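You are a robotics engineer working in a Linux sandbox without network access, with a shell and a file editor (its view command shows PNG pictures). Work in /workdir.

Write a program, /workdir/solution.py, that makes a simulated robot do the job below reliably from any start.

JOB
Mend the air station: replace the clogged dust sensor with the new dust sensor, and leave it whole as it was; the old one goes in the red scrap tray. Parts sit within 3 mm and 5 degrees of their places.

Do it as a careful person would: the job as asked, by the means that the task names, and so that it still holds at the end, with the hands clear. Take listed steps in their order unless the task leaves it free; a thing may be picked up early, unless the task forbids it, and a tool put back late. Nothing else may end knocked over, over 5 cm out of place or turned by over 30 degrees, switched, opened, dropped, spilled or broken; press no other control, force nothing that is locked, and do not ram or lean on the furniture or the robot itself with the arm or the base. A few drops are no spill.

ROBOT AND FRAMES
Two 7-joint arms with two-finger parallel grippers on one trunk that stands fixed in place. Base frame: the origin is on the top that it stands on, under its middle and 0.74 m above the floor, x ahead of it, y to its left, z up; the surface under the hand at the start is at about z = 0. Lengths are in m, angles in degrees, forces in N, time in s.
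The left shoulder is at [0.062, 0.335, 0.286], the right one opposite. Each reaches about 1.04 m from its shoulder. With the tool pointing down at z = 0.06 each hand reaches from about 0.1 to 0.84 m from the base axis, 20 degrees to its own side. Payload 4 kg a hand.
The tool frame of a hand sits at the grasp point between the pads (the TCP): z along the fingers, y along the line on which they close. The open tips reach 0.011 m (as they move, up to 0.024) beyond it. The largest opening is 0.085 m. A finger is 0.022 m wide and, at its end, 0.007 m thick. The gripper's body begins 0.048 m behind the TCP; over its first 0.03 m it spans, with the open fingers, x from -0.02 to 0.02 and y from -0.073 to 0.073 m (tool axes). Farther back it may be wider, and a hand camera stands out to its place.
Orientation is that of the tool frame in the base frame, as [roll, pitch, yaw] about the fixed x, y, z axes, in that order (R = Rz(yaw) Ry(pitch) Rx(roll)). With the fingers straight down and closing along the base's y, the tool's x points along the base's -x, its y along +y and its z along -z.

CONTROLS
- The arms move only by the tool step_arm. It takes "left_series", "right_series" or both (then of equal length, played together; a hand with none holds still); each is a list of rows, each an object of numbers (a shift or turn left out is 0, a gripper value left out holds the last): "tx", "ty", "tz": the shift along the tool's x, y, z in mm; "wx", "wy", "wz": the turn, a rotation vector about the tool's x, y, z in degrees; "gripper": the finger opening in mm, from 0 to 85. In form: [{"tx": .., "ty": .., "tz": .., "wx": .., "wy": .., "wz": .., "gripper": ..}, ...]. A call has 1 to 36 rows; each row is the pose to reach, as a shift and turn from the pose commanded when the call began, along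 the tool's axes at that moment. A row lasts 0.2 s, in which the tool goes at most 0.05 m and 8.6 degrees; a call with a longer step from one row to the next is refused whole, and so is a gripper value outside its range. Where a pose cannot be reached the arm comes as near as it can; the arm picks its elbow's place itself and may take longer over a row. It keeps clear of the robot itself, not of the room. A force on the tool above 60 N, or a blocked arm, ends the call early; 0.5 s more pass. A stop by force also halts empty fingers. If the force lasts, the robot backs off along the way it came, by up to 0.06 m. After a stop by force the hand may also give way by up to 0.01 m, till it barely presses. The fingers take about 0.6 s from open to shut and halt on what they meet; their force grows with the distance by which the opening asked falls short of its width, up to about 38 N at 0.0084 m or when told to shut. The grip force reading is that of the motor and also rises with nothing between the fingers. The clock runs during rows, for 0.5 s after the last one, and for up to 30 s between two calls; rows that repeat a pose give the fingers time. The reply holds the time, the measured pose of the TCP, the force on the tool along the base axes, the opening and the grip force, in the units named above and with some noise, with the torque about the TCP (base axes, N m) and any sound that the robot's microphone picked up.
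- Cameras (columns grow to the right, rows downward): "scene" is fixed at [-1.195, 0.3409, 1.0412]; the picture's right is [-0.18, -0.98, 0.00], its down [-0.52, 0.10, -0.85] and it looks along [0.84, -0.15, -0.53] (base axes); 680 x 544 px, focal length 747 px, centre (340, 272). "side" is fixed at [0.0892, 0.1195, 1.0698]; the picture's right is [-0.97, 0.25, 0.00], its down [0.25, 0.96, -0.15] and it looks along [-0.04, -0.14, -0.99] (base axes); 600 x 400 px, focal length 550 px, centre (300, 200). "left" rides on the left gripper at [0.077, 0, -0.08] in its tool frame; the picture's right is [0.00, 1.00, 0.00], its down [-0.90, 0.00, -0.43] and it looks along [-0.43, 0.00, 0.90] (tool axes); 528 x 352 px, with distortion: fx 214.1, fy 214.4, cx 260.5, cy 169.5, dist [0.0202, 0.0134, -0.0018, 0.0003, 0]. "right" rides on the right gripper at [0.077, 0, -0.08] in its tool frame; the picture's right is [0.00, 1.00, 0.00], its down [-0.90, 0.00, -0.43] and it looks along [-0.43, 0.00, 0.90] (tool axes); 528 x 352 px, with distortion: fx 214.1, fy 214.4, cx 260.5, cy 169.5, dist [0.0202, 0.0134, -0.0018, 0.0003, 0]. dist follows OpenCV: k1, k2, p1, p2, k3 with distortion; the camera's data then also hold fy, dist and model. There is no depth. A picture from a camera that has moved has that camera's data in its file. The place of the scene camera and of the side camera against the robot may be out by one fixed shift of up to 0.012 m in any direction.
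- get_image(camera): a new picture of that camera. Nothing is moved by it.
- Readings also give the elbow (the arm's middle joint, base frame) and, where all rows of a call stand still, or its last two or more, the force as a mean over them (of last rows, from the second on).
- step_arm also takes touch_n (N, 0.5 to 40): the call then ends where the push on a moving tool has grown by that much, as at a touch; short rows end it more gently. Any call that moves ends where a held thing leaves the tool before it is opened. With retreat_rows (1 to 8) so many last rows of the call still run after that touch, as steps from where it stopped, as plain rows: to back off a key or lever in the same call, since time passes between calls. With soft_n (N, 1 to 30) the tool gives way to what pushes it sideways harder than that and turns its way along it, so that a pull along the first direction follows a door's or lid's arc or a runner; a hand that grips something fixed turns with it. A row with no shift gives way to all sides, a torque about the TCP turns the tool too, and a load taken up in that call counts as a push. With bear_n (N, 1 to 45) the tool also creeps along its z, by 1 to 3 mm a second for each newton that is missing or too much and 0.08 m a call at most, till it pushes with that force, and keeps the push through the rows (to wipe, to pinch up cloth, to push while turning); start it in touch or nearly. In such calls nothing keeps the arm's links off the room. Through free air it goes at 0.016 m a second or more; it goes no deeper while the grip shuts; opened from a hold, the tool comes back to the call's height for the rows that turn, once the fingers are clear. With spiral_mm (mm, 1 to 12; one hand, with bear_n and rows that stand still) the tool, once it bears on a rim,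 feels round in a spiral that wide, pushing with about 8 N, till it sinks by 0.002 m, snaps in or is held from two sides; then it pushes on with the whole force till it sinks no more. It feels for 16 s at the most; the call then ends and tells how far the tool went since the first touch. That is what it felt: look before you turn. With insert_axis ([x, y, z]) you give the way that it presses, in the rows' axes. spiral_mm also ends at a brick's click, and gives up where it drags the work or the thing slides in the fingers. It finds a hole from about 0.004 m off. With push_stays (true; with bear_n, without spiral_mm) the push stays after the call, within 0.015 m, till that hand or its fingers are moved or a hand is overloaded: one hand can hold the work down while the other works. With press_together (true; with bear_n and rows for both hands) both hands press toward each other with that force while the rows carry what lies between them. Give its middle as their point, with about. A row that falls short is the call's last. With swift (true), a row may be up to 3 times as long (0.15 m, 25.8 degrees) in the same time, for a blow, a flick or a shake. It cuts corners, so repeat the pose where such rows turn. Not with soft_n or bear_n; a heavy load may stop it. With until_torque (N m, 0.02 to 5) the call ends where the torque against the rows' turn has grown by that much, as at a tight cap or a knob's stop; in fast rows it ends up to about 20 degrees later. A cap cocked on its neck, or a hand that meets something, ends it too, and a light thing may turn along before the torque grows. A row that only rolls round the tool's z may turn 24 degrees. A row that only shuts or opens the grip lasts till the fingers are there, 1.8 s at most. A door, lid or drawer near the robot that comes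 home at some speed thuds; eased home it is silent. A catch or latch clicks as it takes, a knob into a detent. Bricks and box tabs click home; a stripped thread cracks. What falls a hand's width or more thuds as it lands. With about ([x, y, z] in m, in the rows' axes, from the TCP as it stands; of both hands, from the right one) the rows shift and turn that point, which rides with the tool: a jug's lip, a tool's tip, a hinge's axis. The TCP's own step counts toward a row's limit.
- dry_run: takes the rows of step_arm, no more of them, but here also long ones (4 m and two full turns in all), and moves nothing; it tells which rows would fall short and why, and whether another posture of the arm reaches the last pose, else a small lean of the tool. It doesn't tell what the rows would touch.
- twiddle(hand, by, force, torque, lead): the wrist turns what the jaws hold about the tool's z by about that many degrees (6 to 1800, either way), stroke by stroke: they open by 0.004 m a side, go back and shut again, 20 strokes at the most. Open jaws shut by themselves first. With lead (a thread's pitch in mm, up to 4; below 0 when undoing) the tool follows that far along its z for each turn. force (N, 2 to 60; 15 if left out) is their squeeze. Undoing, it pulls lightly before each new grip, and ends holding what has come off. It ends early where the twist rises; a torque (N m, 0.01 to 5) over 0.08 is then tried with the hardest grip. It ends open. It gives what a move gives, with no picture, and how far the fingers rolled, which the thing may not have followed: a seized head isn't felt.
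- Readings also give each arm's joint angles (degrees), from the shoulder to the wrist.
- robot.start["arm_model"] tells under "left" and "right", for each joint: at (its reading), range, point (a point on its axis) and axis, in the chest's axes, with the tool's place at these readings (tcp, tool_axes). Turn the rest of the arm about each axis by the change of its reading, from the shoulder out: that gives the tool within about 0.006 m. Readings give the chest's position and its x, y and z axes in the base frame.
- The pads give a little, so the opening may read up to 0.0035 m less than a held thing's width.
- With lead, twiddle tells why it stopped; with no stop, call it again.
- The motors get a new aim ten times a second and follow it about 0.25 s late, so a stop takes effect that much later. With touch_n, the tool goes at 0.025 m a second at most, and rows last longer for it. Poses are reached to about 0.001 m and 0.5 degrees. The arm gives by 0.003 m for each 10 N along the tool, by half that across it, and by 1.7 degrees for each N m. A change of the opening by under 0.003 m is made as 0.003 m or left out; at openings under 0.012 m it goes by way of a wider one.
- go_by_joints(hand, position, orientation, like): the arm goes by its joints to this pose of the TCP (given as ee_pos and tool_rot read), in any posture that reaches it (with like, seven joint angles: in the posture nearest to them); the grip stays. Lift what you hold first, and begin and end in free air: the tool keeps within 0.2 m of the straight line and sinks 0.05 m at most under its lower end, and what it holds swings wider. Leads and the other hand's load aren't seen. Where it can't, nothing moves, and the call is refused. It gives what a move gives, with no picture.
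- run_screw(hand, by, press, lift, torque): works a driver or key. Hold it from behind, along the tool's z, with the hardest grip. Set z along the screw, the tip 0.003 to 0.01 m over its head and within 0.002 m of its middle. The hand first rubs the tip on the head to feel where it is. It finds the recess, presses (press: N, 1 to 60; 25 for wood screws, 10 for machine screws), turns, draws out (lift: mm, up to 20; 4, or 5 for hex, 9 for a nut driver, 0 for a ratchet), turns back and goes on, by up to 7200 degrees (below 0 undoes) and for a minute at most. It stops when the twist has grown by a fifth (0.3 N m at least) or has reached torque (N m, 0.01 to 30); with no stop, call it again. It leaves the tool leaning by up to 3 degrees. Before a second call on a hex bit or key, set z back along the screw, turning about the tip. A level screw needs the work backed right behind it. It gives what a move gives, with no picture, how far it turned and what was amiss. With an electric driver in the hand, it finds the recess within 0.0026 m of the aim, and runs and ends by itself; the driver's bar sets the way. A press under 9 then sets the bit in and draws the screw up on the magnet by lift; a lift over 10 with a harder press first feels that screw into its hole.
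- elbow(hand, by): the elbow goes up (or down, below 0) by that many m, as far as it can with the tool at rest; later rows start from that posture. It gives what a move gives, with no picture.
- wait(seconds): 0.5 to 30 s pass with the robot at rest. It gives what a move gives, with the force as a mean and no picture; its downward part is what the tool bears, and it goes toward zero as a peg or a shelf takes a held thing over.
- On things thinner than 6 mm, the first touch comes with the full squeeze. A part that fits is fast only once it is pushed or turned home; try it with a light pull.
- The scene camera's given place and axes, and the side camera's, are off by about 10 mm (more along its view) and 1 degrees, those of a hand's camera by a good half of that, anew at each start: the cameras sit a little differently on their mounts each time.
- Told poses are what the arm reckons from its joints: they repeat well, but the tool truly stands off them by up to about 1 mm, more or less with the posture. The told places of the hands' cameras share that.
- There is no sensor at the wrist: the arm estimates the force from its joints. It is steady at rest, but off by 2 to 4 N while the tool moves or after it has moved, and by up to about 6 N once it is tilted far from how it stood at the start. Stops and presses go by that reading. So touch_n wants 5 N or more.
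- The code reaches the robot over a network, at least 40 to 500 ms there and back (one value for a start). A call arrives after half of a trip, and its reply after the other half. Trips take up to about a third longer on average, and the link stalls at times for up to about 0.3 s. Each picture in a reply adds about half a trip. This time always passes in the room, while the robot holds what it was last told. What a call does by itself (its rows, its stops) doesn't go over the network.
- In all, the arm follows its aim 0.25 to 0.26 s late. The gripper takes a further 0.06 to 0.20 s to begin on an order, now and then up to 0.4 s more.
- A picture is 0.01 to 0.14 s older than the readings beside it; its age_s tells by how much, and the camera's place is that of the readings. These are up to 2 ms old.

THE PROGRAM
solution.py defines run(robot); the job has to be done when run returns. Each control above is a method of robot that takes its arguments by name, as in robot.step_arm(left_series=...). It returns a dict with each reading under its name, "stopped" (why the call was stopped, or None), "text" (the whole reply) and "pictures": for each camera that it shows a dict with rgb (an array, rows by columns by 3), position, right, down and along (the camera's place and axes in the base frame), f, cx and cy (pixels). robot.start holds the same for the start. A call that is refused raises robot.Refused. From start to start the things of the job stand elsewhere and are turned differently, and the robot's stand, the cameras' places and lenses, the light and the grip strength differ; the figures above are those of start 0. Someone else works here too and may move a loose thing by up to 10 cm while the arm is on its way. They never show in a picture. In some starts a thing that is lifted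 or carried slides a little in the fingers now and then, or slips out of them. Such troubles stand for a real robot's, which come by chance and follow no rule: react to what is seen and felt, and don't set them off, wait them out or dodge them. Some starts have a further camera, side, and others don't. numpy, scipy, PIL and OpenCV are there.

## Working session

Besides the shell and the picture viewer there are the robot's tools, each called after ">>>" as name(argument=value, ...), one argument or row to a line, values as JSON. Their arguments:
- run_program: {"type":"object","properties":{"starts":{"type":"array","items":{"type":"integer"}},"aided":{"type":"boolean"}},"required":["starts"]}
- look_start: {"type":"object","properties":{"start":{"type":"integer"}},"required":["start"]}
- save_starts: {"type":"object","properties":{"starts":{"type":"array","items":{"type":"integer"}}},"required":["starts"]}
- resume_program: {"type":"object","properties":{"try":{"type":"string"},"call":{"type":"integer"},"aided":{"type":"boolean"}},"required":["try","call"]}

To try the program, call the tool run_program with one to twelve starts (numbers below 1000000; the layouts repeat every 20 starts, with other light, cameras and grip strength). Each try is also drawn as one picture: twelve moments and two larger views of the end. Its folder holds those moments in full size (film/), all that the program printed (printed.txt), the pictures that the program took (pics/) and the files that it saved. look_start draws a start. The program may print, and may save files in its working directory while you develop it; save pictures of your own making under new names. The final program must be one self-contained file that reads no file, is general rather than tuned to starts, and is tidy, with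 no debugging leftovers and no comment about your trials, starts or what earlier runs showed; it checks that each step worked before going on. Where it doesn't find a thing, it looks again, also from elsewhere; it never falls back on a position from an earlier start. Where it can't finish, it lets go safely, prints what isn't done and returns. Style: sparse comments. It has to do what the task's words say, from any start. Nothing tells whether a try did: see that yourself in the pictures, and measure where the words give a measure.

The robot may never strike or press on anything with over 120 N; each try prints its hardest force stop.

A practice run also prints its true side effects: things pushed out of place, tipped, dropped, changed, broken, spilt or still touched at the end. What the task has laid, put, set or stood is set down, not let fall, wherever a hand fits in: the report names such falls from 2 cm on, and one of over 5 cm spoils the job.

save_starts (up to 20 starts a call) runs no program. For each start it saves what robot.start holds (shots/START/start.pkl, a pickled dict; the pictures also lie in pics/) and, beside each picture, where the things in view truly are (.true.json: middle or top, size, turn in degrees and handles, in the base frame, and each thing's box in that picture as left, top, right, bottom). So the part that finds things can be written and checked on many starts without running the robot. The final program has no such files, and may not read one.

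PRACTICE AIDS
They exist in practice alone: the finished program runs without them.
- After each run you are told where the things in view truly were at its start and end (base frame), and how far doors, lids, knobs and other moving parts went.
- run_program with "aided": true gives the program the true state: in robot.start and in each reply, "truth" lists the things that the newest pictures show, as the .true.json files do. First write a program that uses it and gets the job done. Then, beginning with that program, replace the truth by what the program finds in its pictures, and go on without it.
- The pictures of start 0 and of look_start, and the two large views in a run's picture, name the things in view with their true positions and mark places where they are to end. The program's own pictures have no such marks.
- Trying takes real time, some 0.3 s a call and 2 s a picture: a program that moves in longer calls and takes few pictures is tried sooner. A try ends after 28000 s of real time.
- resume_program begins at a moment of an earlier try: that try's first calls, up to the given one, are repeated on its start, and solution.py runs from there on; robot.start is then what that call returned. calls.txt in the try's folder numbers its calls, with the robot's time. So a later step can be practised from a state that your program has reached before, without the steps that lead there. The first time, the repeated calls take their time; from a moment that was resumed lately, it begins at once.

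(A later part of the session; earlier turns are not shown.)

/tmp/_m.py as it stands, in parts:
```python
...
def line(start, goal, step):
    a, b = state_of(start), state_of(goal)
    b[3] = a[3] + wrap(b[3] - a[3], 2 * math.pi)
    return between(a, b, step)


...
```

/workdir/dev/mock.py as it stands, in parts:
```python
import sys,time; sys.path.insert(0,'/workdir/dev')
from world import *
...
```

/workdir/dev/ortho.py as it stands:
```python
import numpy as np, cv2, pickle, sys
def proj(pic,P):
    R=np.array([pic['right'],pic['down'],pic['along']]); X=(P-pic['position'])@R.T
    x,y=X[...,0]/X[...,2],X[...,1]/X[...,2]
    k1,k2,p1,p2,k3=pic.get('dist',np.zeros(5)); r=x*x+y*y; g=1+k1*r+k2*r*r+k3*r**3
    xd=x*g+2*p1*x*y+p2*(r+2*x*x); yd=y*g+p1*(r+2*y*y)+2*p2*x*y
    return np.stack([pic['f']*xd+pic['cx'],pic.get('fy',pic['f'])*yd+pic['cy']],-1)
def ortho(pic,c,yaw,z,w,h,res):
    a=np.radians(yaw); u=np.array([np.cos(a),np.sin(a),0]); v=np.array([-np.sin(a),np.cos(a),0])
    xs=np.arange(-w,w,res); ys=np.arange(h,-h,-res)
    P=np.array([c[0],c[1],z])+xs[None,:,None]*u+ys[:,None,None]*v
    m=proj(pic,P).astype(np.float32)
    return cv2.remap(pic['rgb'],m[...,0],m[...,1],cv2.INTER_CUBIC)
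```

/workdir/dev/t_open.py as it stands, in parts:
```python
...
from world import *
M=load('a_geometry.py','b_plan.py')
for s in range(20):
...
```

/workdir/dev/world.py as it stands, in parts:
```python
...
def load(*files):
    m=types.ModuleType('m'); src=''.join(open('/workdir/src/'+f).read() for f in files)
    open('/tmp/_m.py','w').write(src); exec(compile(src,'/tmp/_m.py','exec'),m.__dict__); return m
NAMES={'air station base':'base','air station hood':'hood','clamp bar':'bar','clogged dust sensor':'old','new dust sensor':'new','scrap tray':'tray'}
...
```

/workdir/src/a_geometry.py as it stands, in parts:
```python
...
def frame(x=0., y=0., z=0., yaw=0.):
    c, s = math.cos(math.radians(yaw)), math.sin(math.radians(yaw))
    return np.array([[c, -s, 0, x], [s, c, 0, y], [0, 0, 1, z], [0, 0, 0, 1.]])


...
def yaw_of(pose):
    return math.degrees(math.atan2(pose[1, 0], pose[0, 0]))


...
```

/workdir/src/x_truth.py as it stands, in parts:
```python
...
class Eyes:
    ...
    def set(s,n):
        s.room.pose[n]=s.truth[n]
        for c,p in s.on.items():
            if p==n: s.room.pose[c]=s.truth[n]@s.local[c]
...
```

View /tmp/m.png

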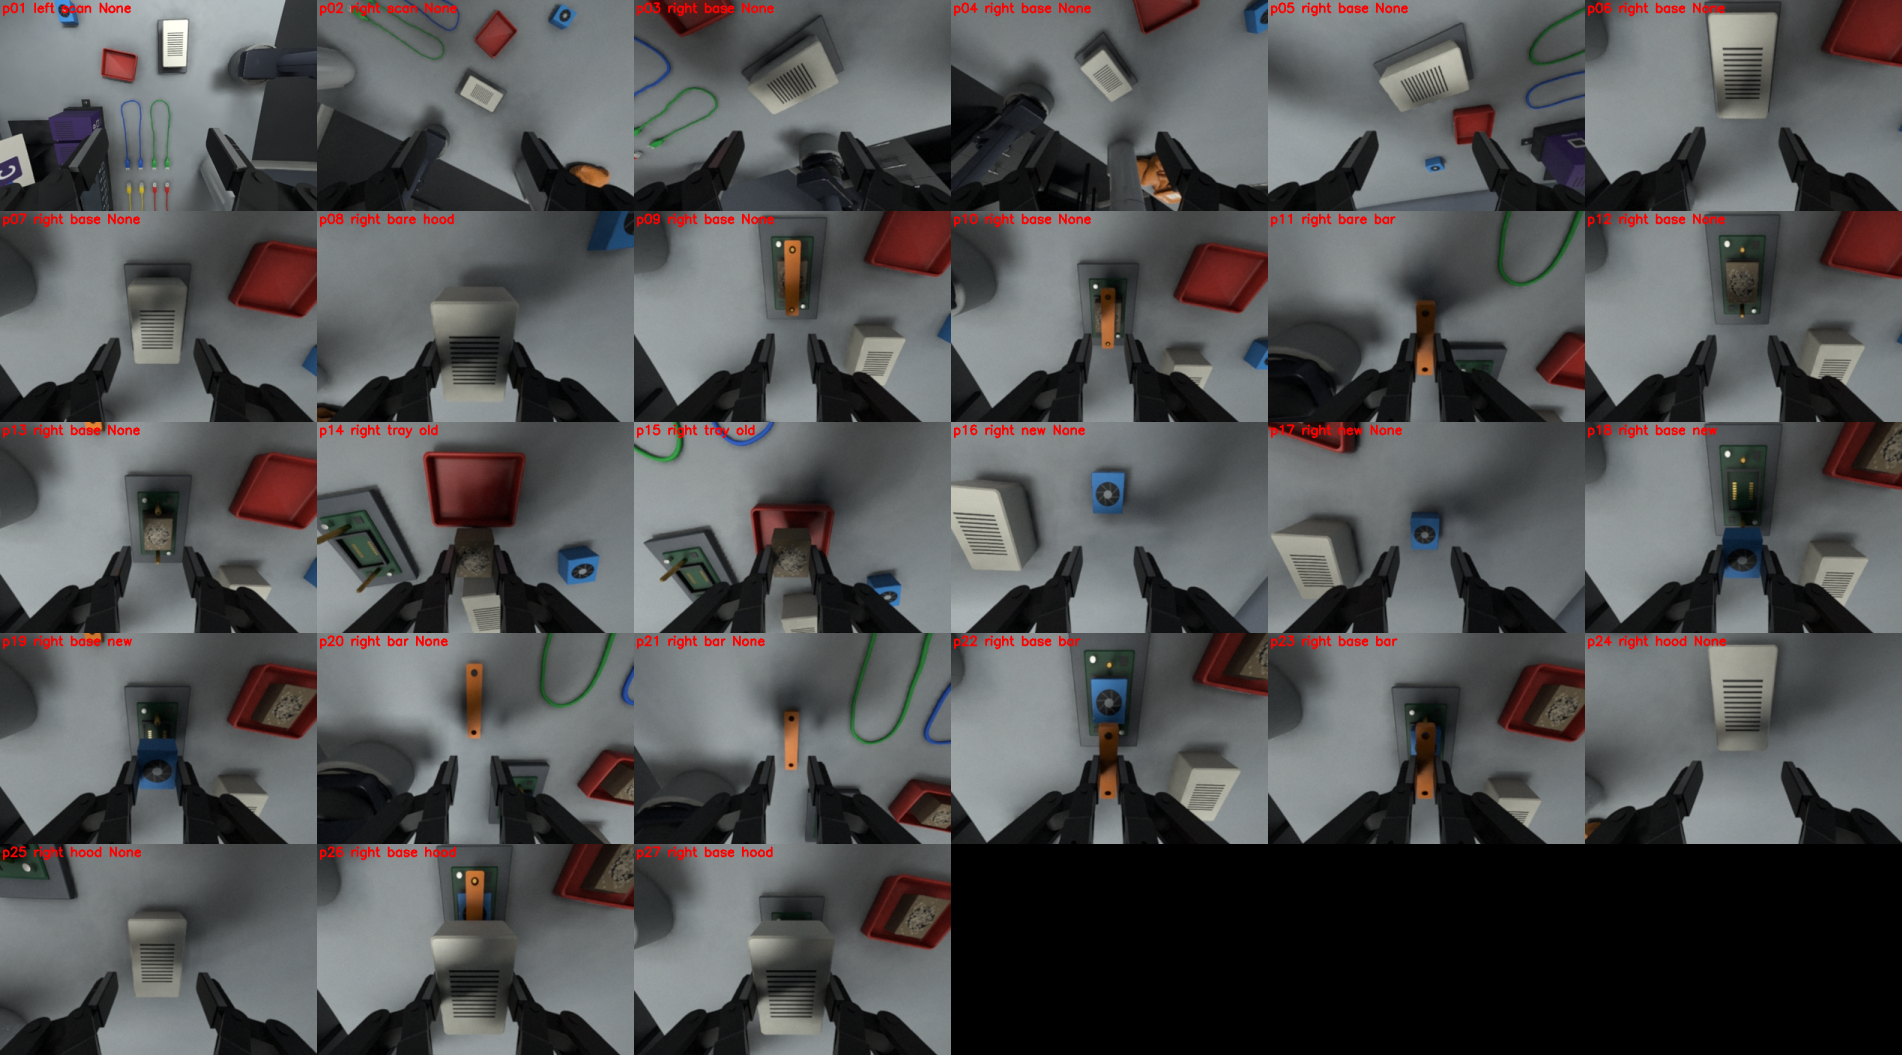

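```bash
cd /workdir && cat > dev/sheet.py <<'E'
import pickle,glob,cv2,numpy as np,sys
r=sys.argv[1]; sc=float(sys.argv[2]) if len(sys.argv)>2 else .6; cols=int(1900/528/sc)
fs=sorted(glob.glob(f'runs/{r}/p*.pkl'))
if len(sys.argv)>3: fs=[f for f in fs if int(f.split('/p')[-1][:-4]) in map(int,sys.argv[3:])]
ims=[]
for f in fs:
    d=pickle.load(open(f,'rb'))
    im=d['pic']['rgb'][...,::-1].copy()
    cv2.putText(im,f"{f[-7:-4]} {d['hand']} {d['tag']} {d['load'] and d['load'][1]}",(3,20),0,0.7,(0,0,255),2)
    ims.append(cv2.resize(im,None,fx=sc,fy=sc,interpolation=cv2.INTER_AREA if sc<1 else cv2.INTER_CUBIC))
while len(ims)%cols: ims.append(ims[0]*0)
cv2.imwrite('/tmp/m.png',np.vstack([np.hstack(ims[i:i+cols]) for i in range(0,len(ims),cols)]))
E
python dev/sheet.py 018_start9; cp /tmp/m.png /tmp/m9.png;  python dev/sheet.py 018_start13; cp /tmp/m.png /tmp/m13.png
```

```text
(no output)
```

View /tmp/m9.png

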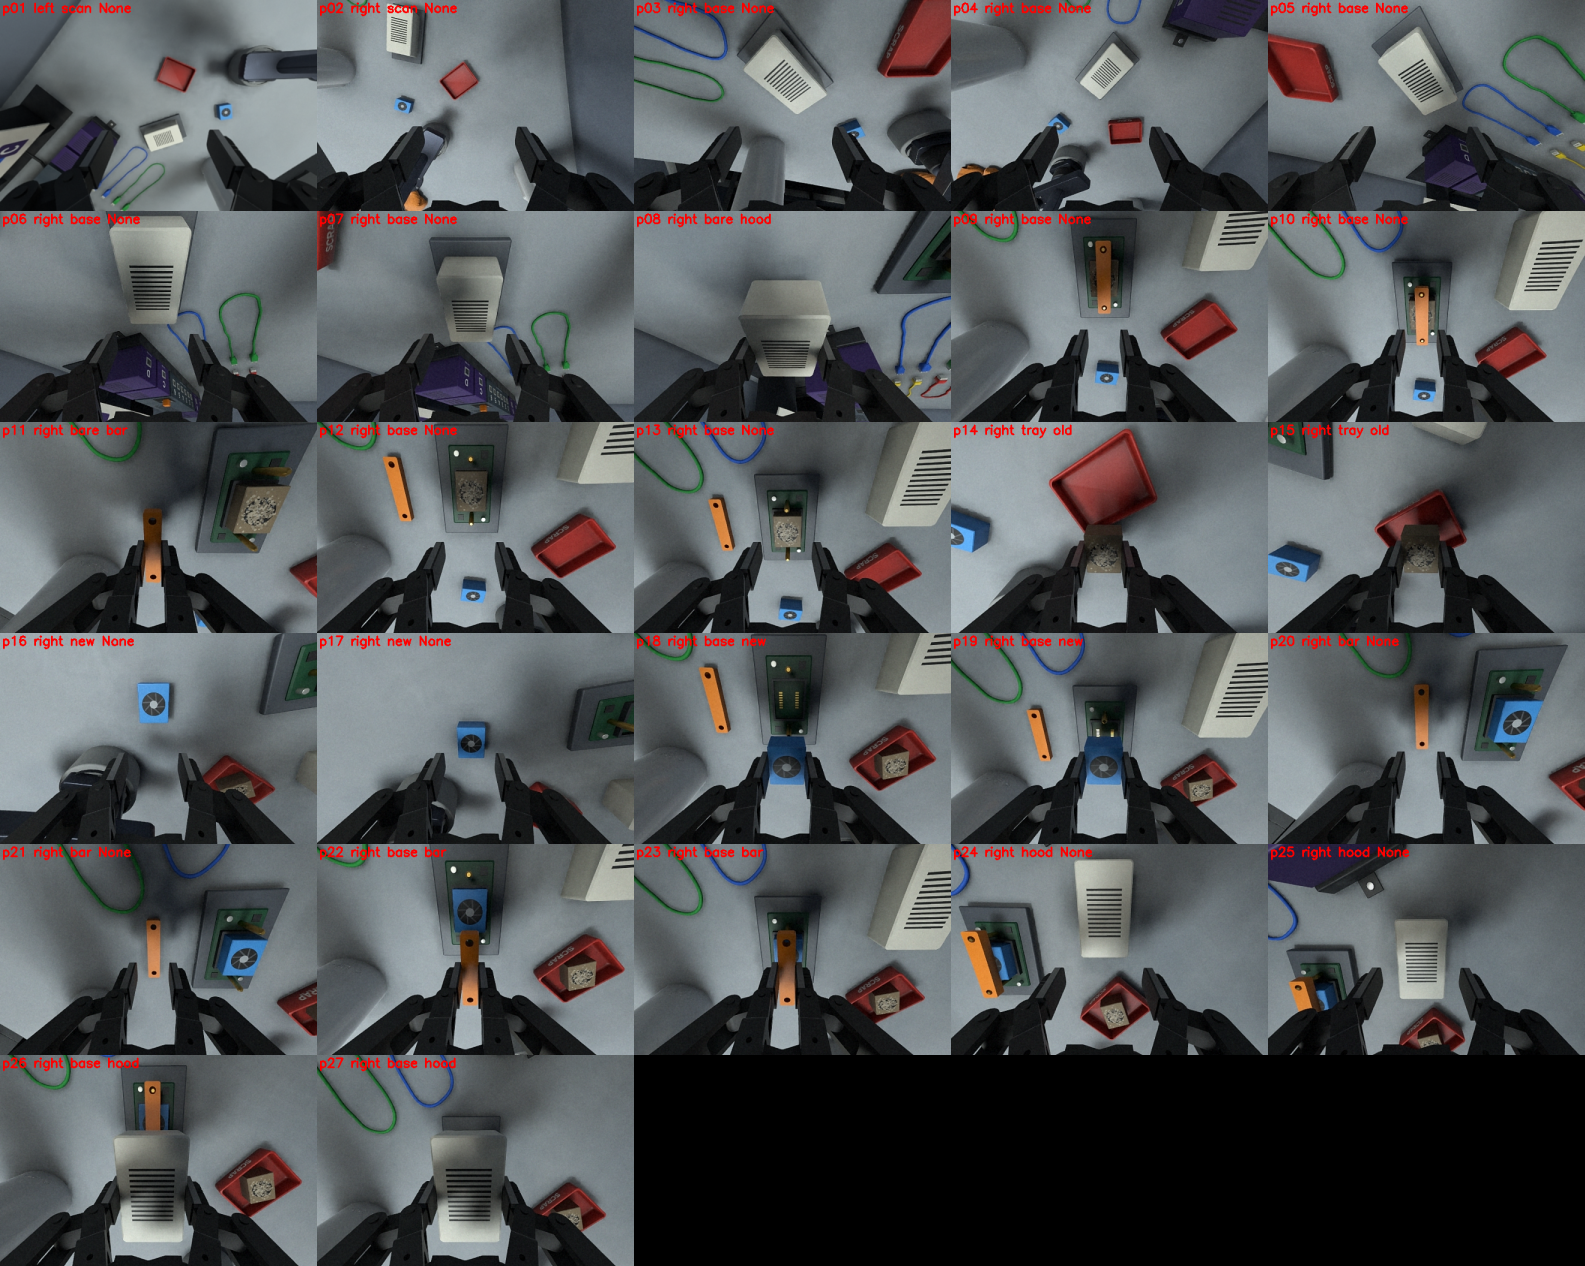

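View /tmp/m13.png

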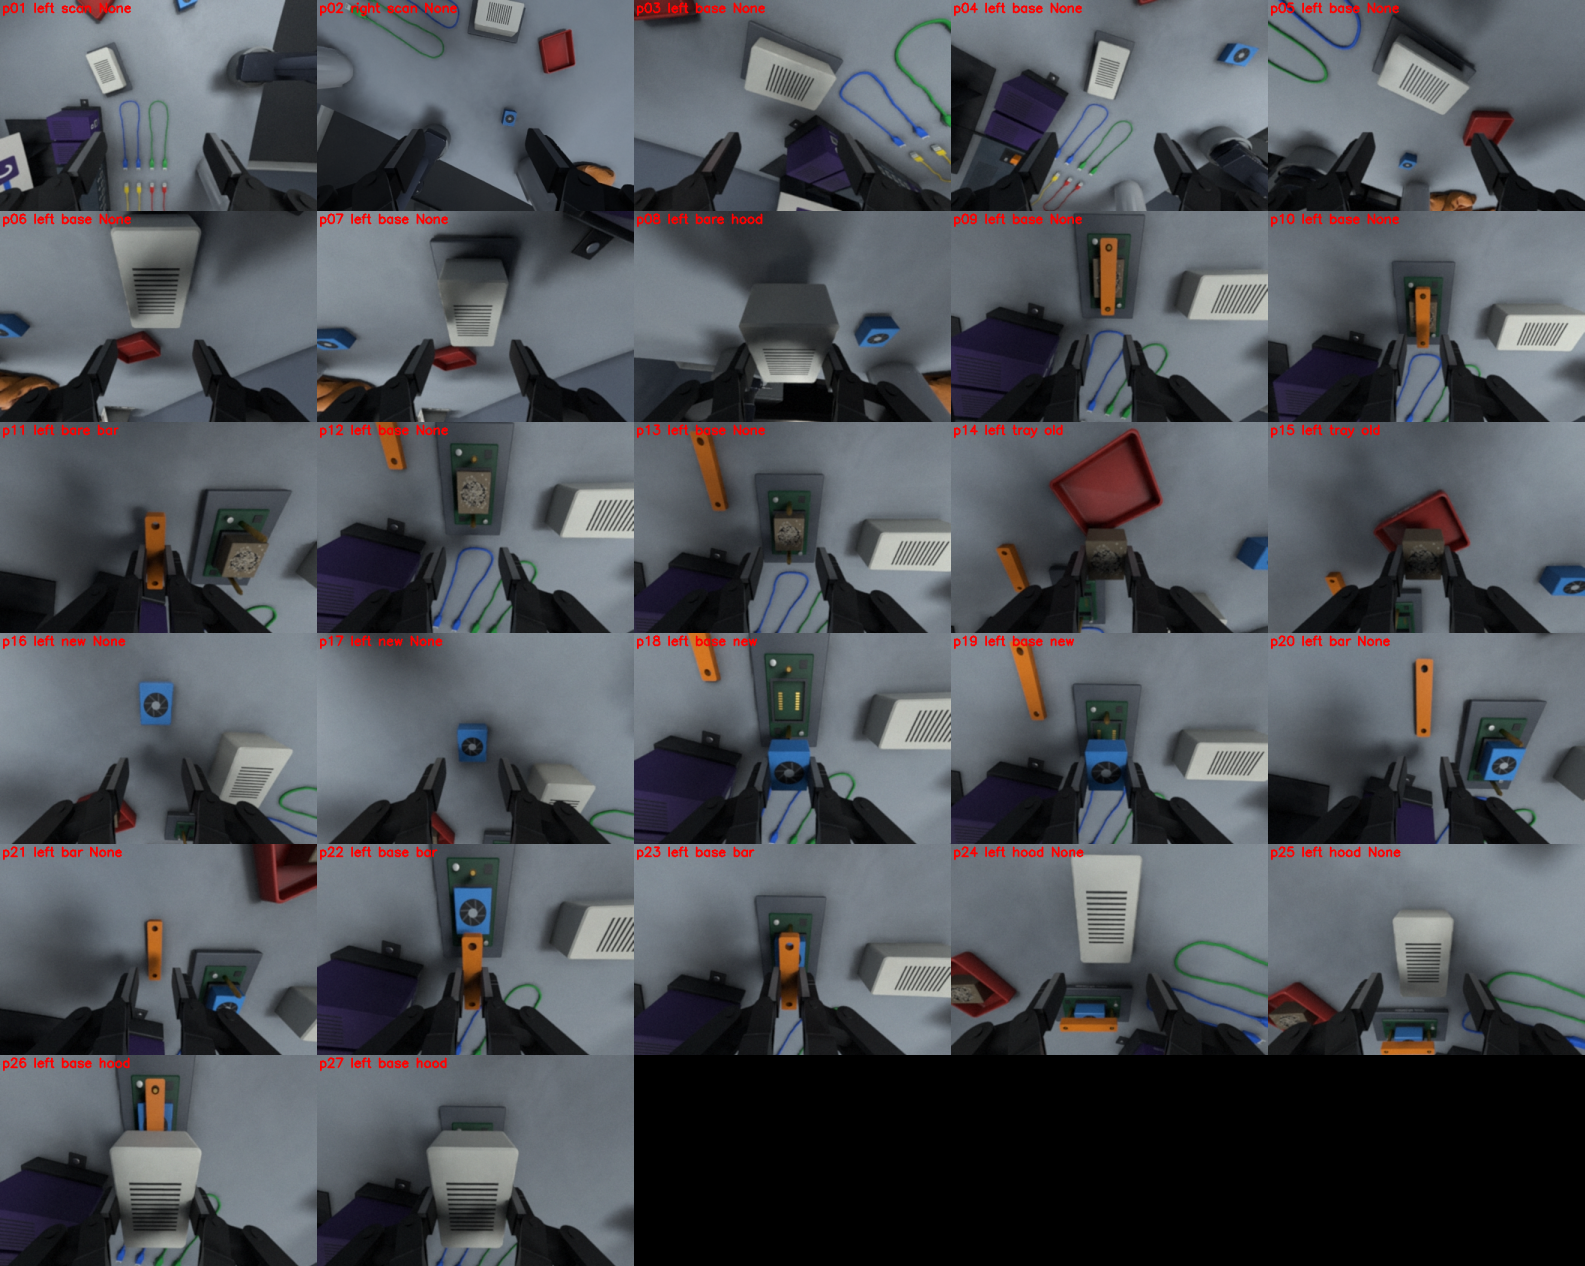

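```bash
cd /workdir && python - <<'E'
import pickle,glob,cv2,numpy as np
def crop(r,n,x0,y0,w=160,h=200,s=3):
    d=pickle.load(open(f'runs/{r}/p{n:02d}.pkl','rb'))
    im=d['pic']['rgb'][y0:y0+h,x0:x0+w,::-1]
    im=(255*(im/255.)**.75).astype(np.uint8)
    return cv2.resize(im,None,fx=s,fy=s,interpolation=cv2.INTER_CUBIC)
r='018_start9'
a=np.hstack([crop(r,9,180,0),crop(r,12,180,0),crop(r,18,180,0),crop(r,22,180,0)])
b=np.hstack([crop(r,24,180,0),crop(r,26,180,120),crop(r,8,180,100),crop(r,7,180,30)])
cv2.imwrite('/tmp/m.png',np.vstack([a,b]))
E
```

```text
(no output)
```

View /tmp/m.png

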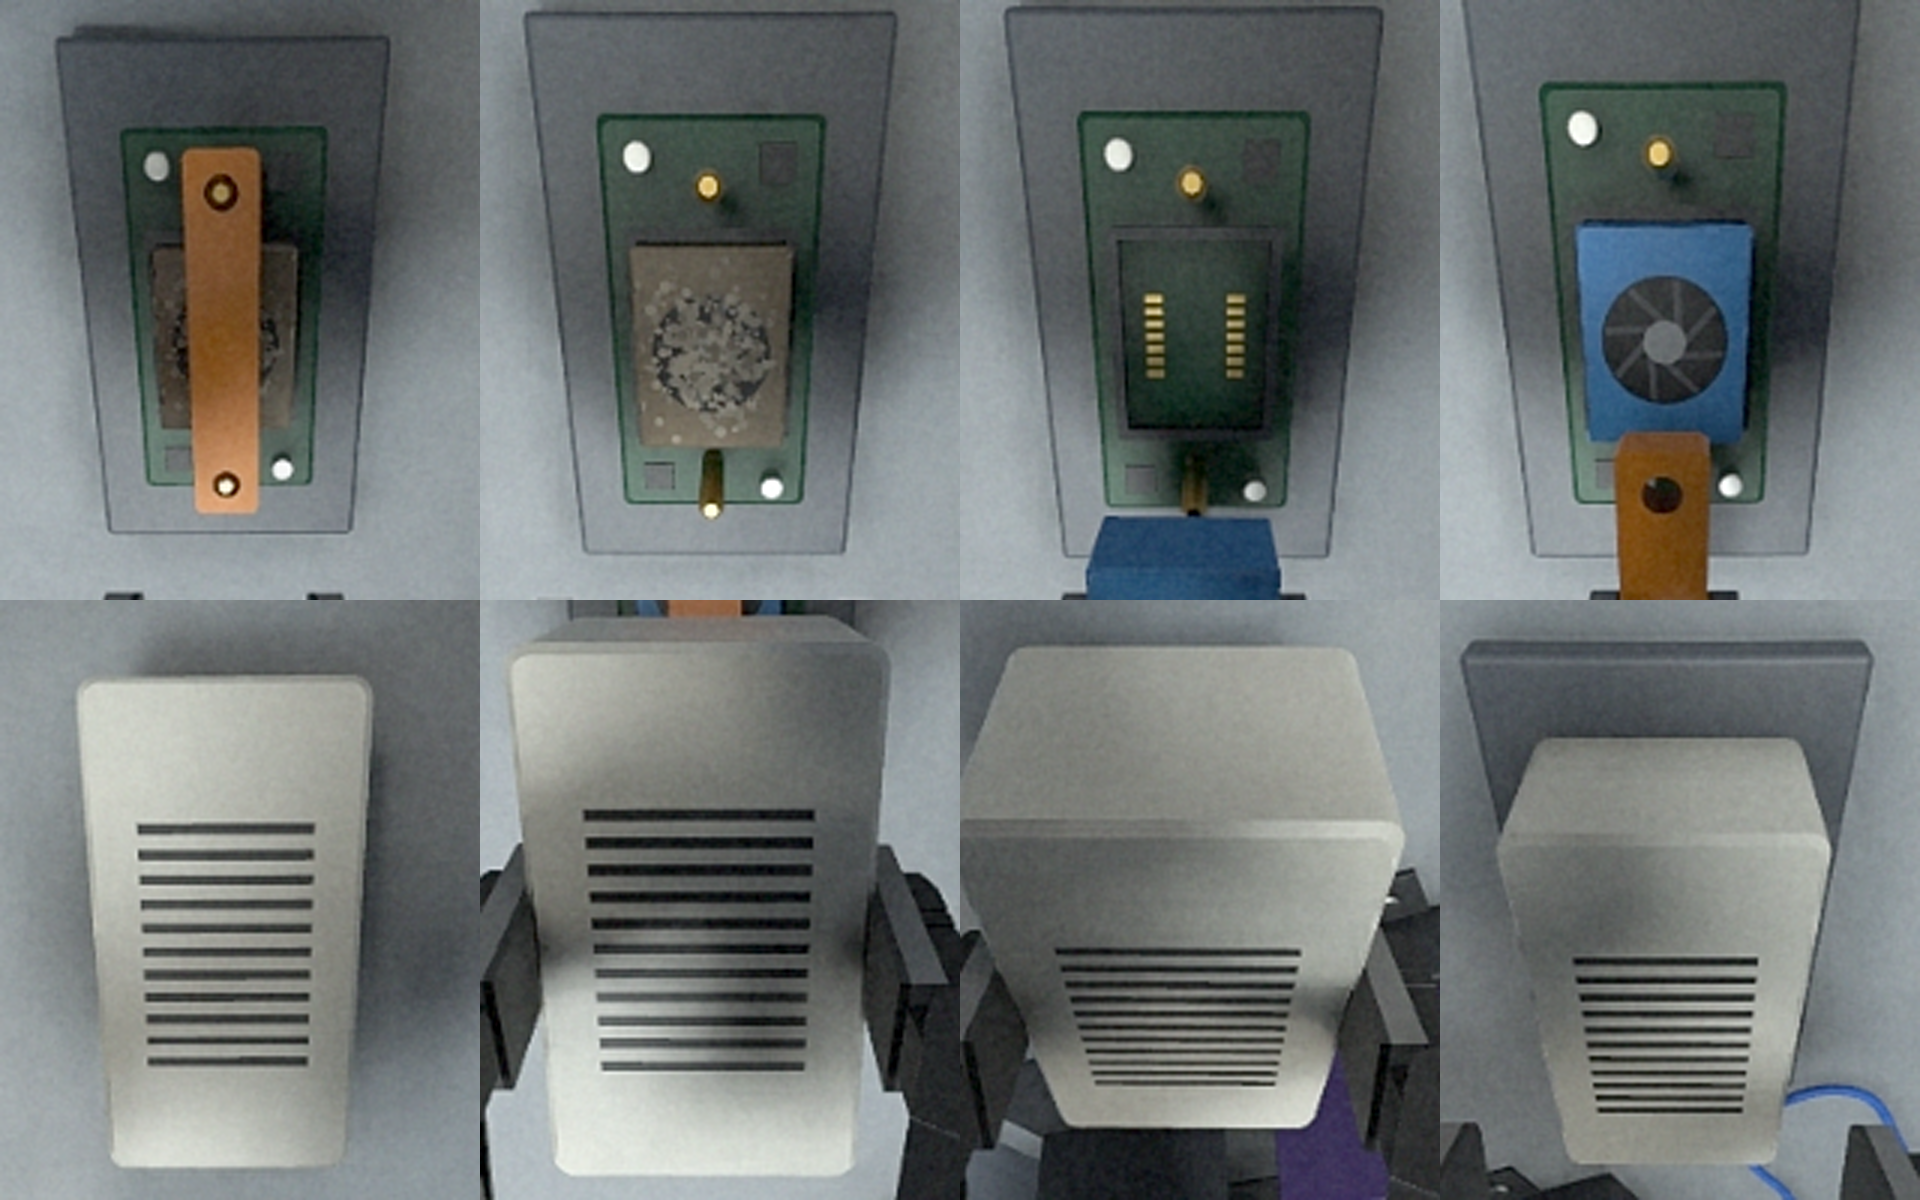

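```bash
cd /workdir && cat > dev/data.py <<'E'
import pickle,glob,numpy as np,sys
sys.path.insert(0,'/workdir/dev')
from world import *
def shots(run):
    return [pickle.load(open(f,'rb')) for f in sorted(glob.glob(f'/workdir/runs/{run}/p[0-9]*.pkl'),key=lambda f:int(f.split('/p')[-1][:-4]))]
def true_poses(M,d):
    out={}
    for t in d['truth'] or []:
        if t['name'] in NAMES:
            p=M.frame(*t['centre'],t['yaw']); n=NAMES[t['name']]
            if n=='base': p[2,3]-=.018
            out[n]=p
    return out
RUNS=['015_start2','018_start4','018_start0','018_start9','018_start17','018_start13','018_start18']
E
python - <<'E'
import sys; sys.path.insert(0,'/workdir/dev')
from data import *
from ortho import proj
import cv2
M=load('a_geometry.py')
np.set_printoptions(precision=3,suppress=True,linewidth=200)
for r in RUNS:
    S=shots(r); rows=[]
    for d in S:
        im=cv2.blur(d['pic']['rgb'].astype(np.float32),(5,5))[:260:3,::3].reshape(-1,3)
        l=im.mean(1); ok=(l>50)&(np.ptp(im,axis=1)<.25*l)
        rows.append(np.r_[np.median(l[ok]),np.median(im[ok]/l[ok,None],0),ok.mean()])
    rows=np.array(rows); h=np.array([d['hand'] for d in S])
    for H in set(h):
        q=rows[h==H]; print(r,H,len(q),q.mean(0),q.std(0), S[list(h).index(H)]['pic']['f'],S[list(h).index(H)]['pic']['dist'])
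print(S[0]['pic']['position'],S[0]['pic']['right'])
E
```

```text
015_start2 right 26 [119.676   0.956   1.021   1.024   0.844] [12.806  0.002  0.001  0.003  0.047] 214.1 [ 0.02   0.013 -0.002  0.     0.   ]
015_start2 left 1 [147.2     0.968   1.02    1.012   0.82 ] [0. 0. 0. 0. 0.] 214.1 [ 0.02   0.013 -0.002  0.     0.   ]
018_start4 right 26 [111.843   0.968   1.011   1.021   0.837] [5.429 0.002 0.    0.002 0.062] 214.1 [ 0.02   0.013 -0.002  0.     0.   ]
018_start4 left 1 [142.507   0.96    1.011   1.029   0.761] [0. 0. 0. 0. 0.] 214.1 [ 0.02   0.013 -0.002  0.     0.   ]
018_start0 right 26 [119.762   0.958   1.006   1.035   0.849] [11.607  0.002  0.     0.002  0.063] 214.1 [ 0.02   0.013 -0.002  0.     0.   ]
018_start0 left 7 [134.396   0.964   1.004   1.032   0.791] [7.208 0.001 0.001 0.001 0.014] 214.1 [ 0.02   0.013 -0.002  0.     0.   ]
018_start9 right 26 [118.193   0.945   1.014   1.042   0.842] [10.137  0.002  0.001  0.002  0.047] 214.1 [ 0.02   0.013 -0.002  0.     0.   ]
018_start9 left 1 [126.16    0.95    1.017   1.033   0.865] [0. 0. 0. 0. 0.] 214.1 [ 0.02   0.013 -0.002  0.     0.   ]
018_start17 right 23 [155.136   0.949   1.01    1.041   0.866] [16.231  0.002  0.     0.002  0.052] 214.1 [ 0.02   0.013 -0.002  0.     0.   ]
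018_start17 left 8 [138.873   0.96    1.019   1.021   0.862] [18.442  0.004  0.     0.004  0.057] 214.1 [ 0.02   0.013 -0.002  0.     0.   ]
018_start13 right 1 [119.26    0.912   0.996   1.092   0.859] [0. 0. 0. 0. 0.] 214.1 [ 0.02   0.013 -0.002  0.     0.   ]
018_start13 left 26 [117.04    0.933   1.001   1.067   0.853] [9.531 0.002 0.001 0.002 0.061] 214.1 [ 0.02   0.013 -0.002  0.     0.   ]
018_start18 right 16 [112.187   0.973   1.002   1.025   0.854] [11.887  0.002  0.     0.002  0.06 ] 214.1 [ 0.02   0.013 -0.002  0.     0.   ]
018_start18 left 1 [133.473   0.947   1.007   1.046   0.778] [0. 0. 0. 0. 0.] 214.1 [ 0.02   0.013 -0.002  0.     0.   ]
[0.25  0.006 0.384] [-1.     0.001 -0.   ]
```

```bash
cd /workdir && python - <<'E'
import sys; sys.path.insert(0,'/workdir/dev')
from data import *
import cv2
rows=[]
for r,n in (('018_start13',1),('018_start9',1),('018_start0',2),('018_start17',25),('015_start2',21)):
    d=shots(r)[n-1]; rgb=d['pic']['rgb'].astype(np.float32)
    im=cv2.blur(rgb,(5,5))[:260:3,::3].reshape(-1,3); l=im.mean(1); ok=(l>50)&(np.ptp(im,axis=1)<.25*l)
    w=rgb/np.median(im[ok],0); b=cv2.GaussianBlur(w,(0,0),1.2)
    s=b.mean(2)+.05
    warm=(b[...,0]-b[...,2])/s; green=(b[...,1]-(b[...,0]+b[...,2])/2)/s
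    g=lambda a,k:cv2.cvtColor(np.clip(128+k*a,0,255).astype(np.uint8),cv2.COLOR_GRAY2BGR)
    rows.append(np.hstack([np.clip(w[...,::-1]*128,0,255).astype(np.uint8),g(warm,600),g(green,600)]))
cv2.imwrite('/tmp/m.png',np.vstack(rows))
E
```

```text
(no output)
```

View /tmp/m.png

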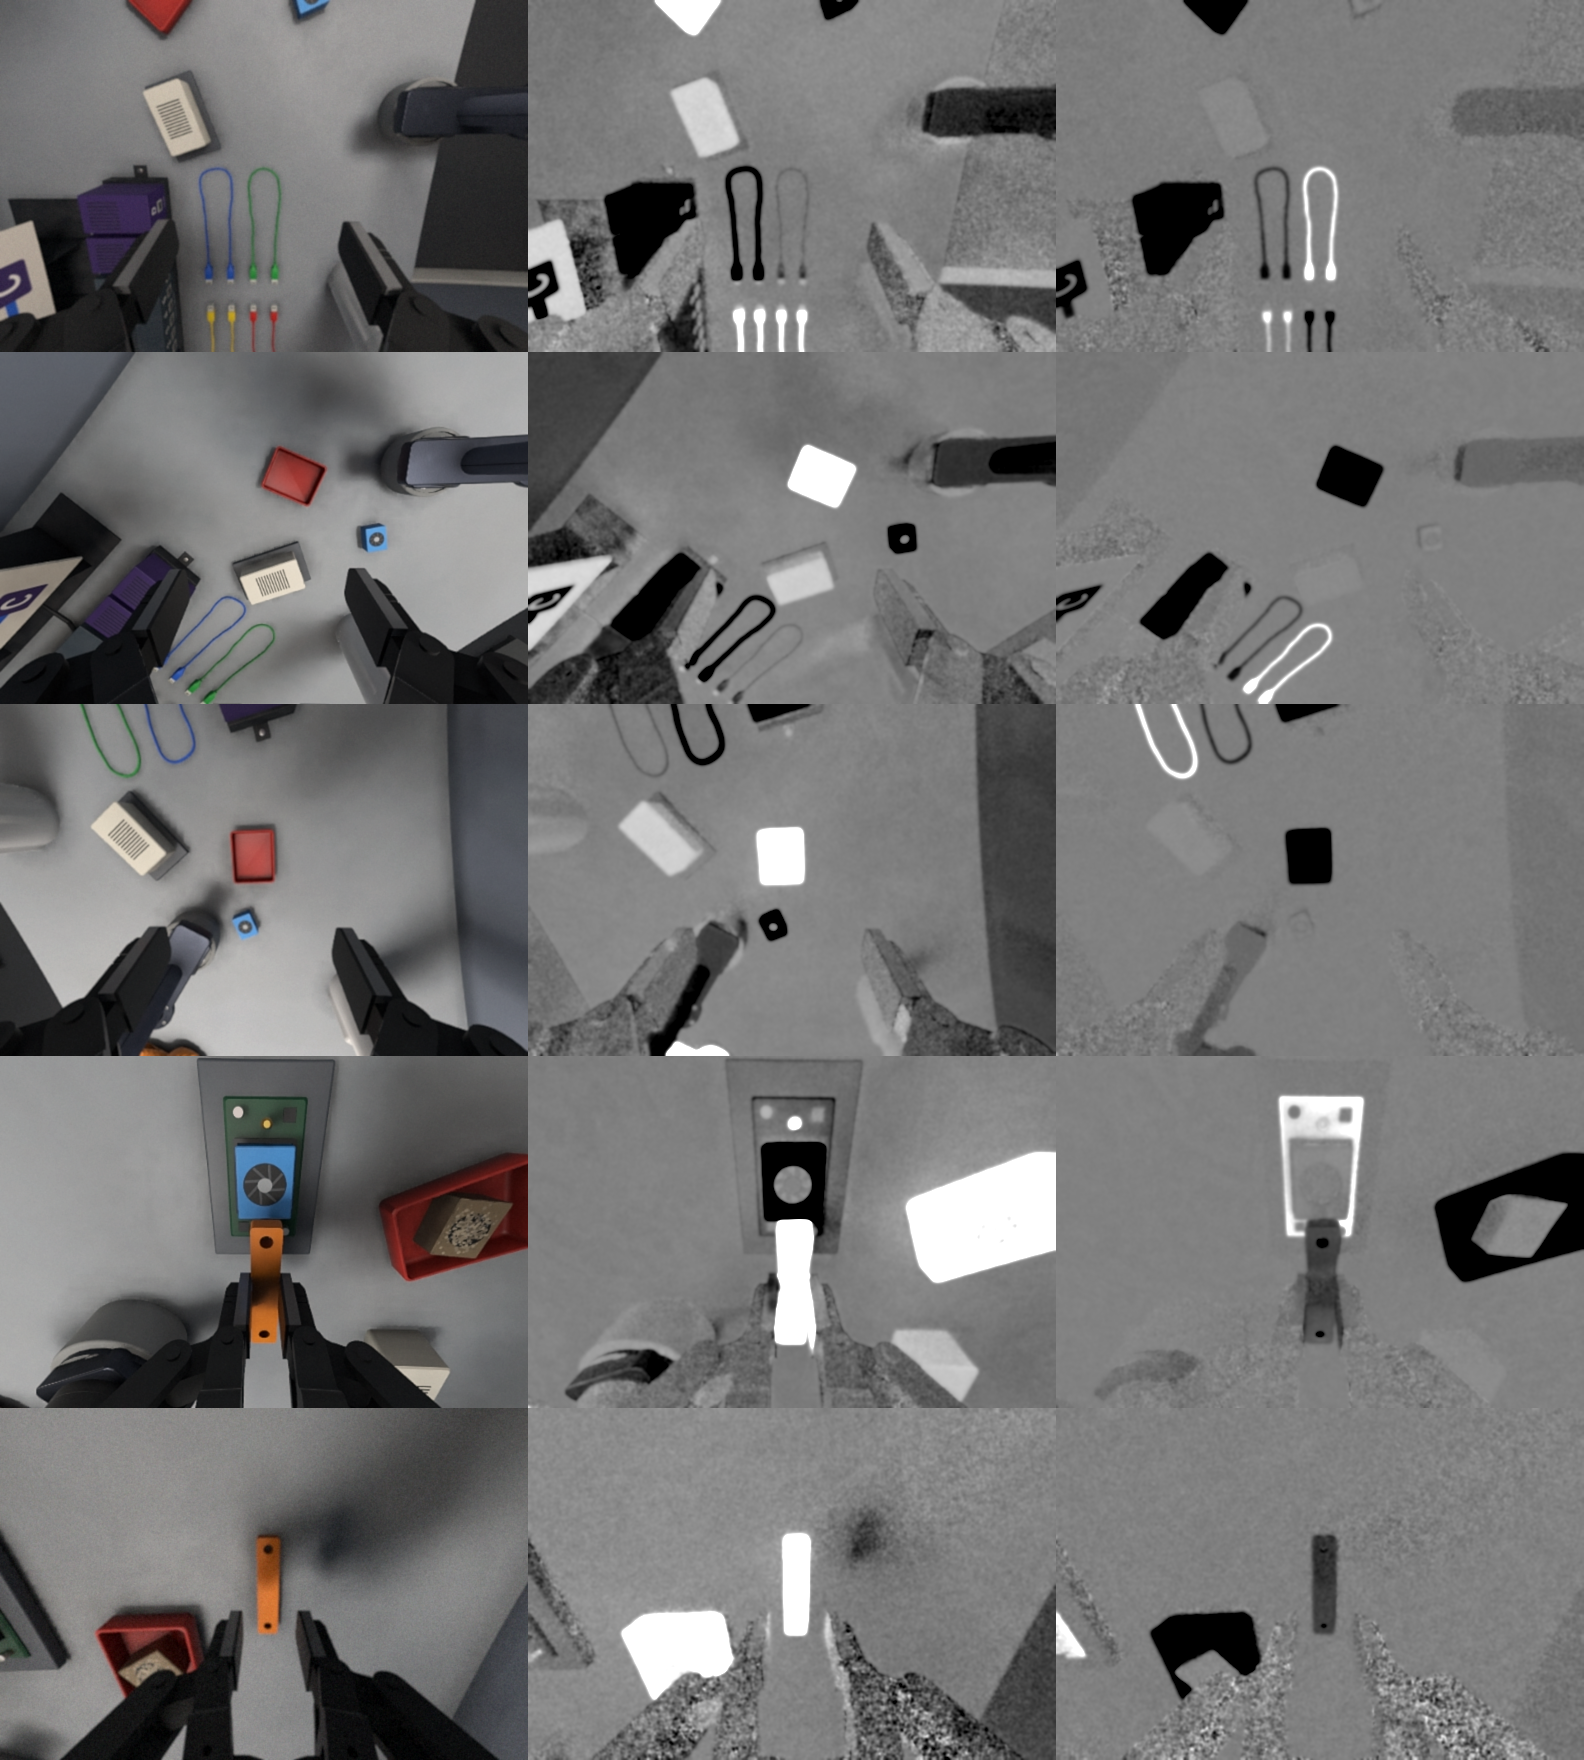

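```bash
cd /workdir && python - <<'E'
import sys; sys.path.insert(0,'/workdir/dev')
from data import *
from ortho import *
M=load('a_geometry.py')
S=shots('018_start9')
def o(n,name,z):
    d=S[n-1]; T=true_poses(M,d)[name]
    im=ortho(d['pic'],T[:2,3],M.yaw_of(T),z,.07,.045,.00015)[...,::-1].copy()
    im=(255*(im/255.)**.75).astype(np.uint8)
    for x in range(-60,61,10):
        u=int((x+70)/.15); cv2.line(im,(u,0),(u,12),(0,0,255),1); cv2.putText(im,str(x),(u-10,26),0,.4,(0,0,255))
    for y in range(-40,41,10):
        v=int((45-y)/.15); cv2.line(im,(0,v),(12,v),(0,0,255),1); cv2.putText(im,str(y),(14,v+4),0,.4,(0,0,255))
    return im
cv2.imwrite('/tmp/m.png',np.vstack([np.hstack([o(18,'base',.015),o(24,'hood',.04)]),np.hstack([o(16,'new',.022),o(20,'bar',.01)])]))
E
```

```text
(no output)
```

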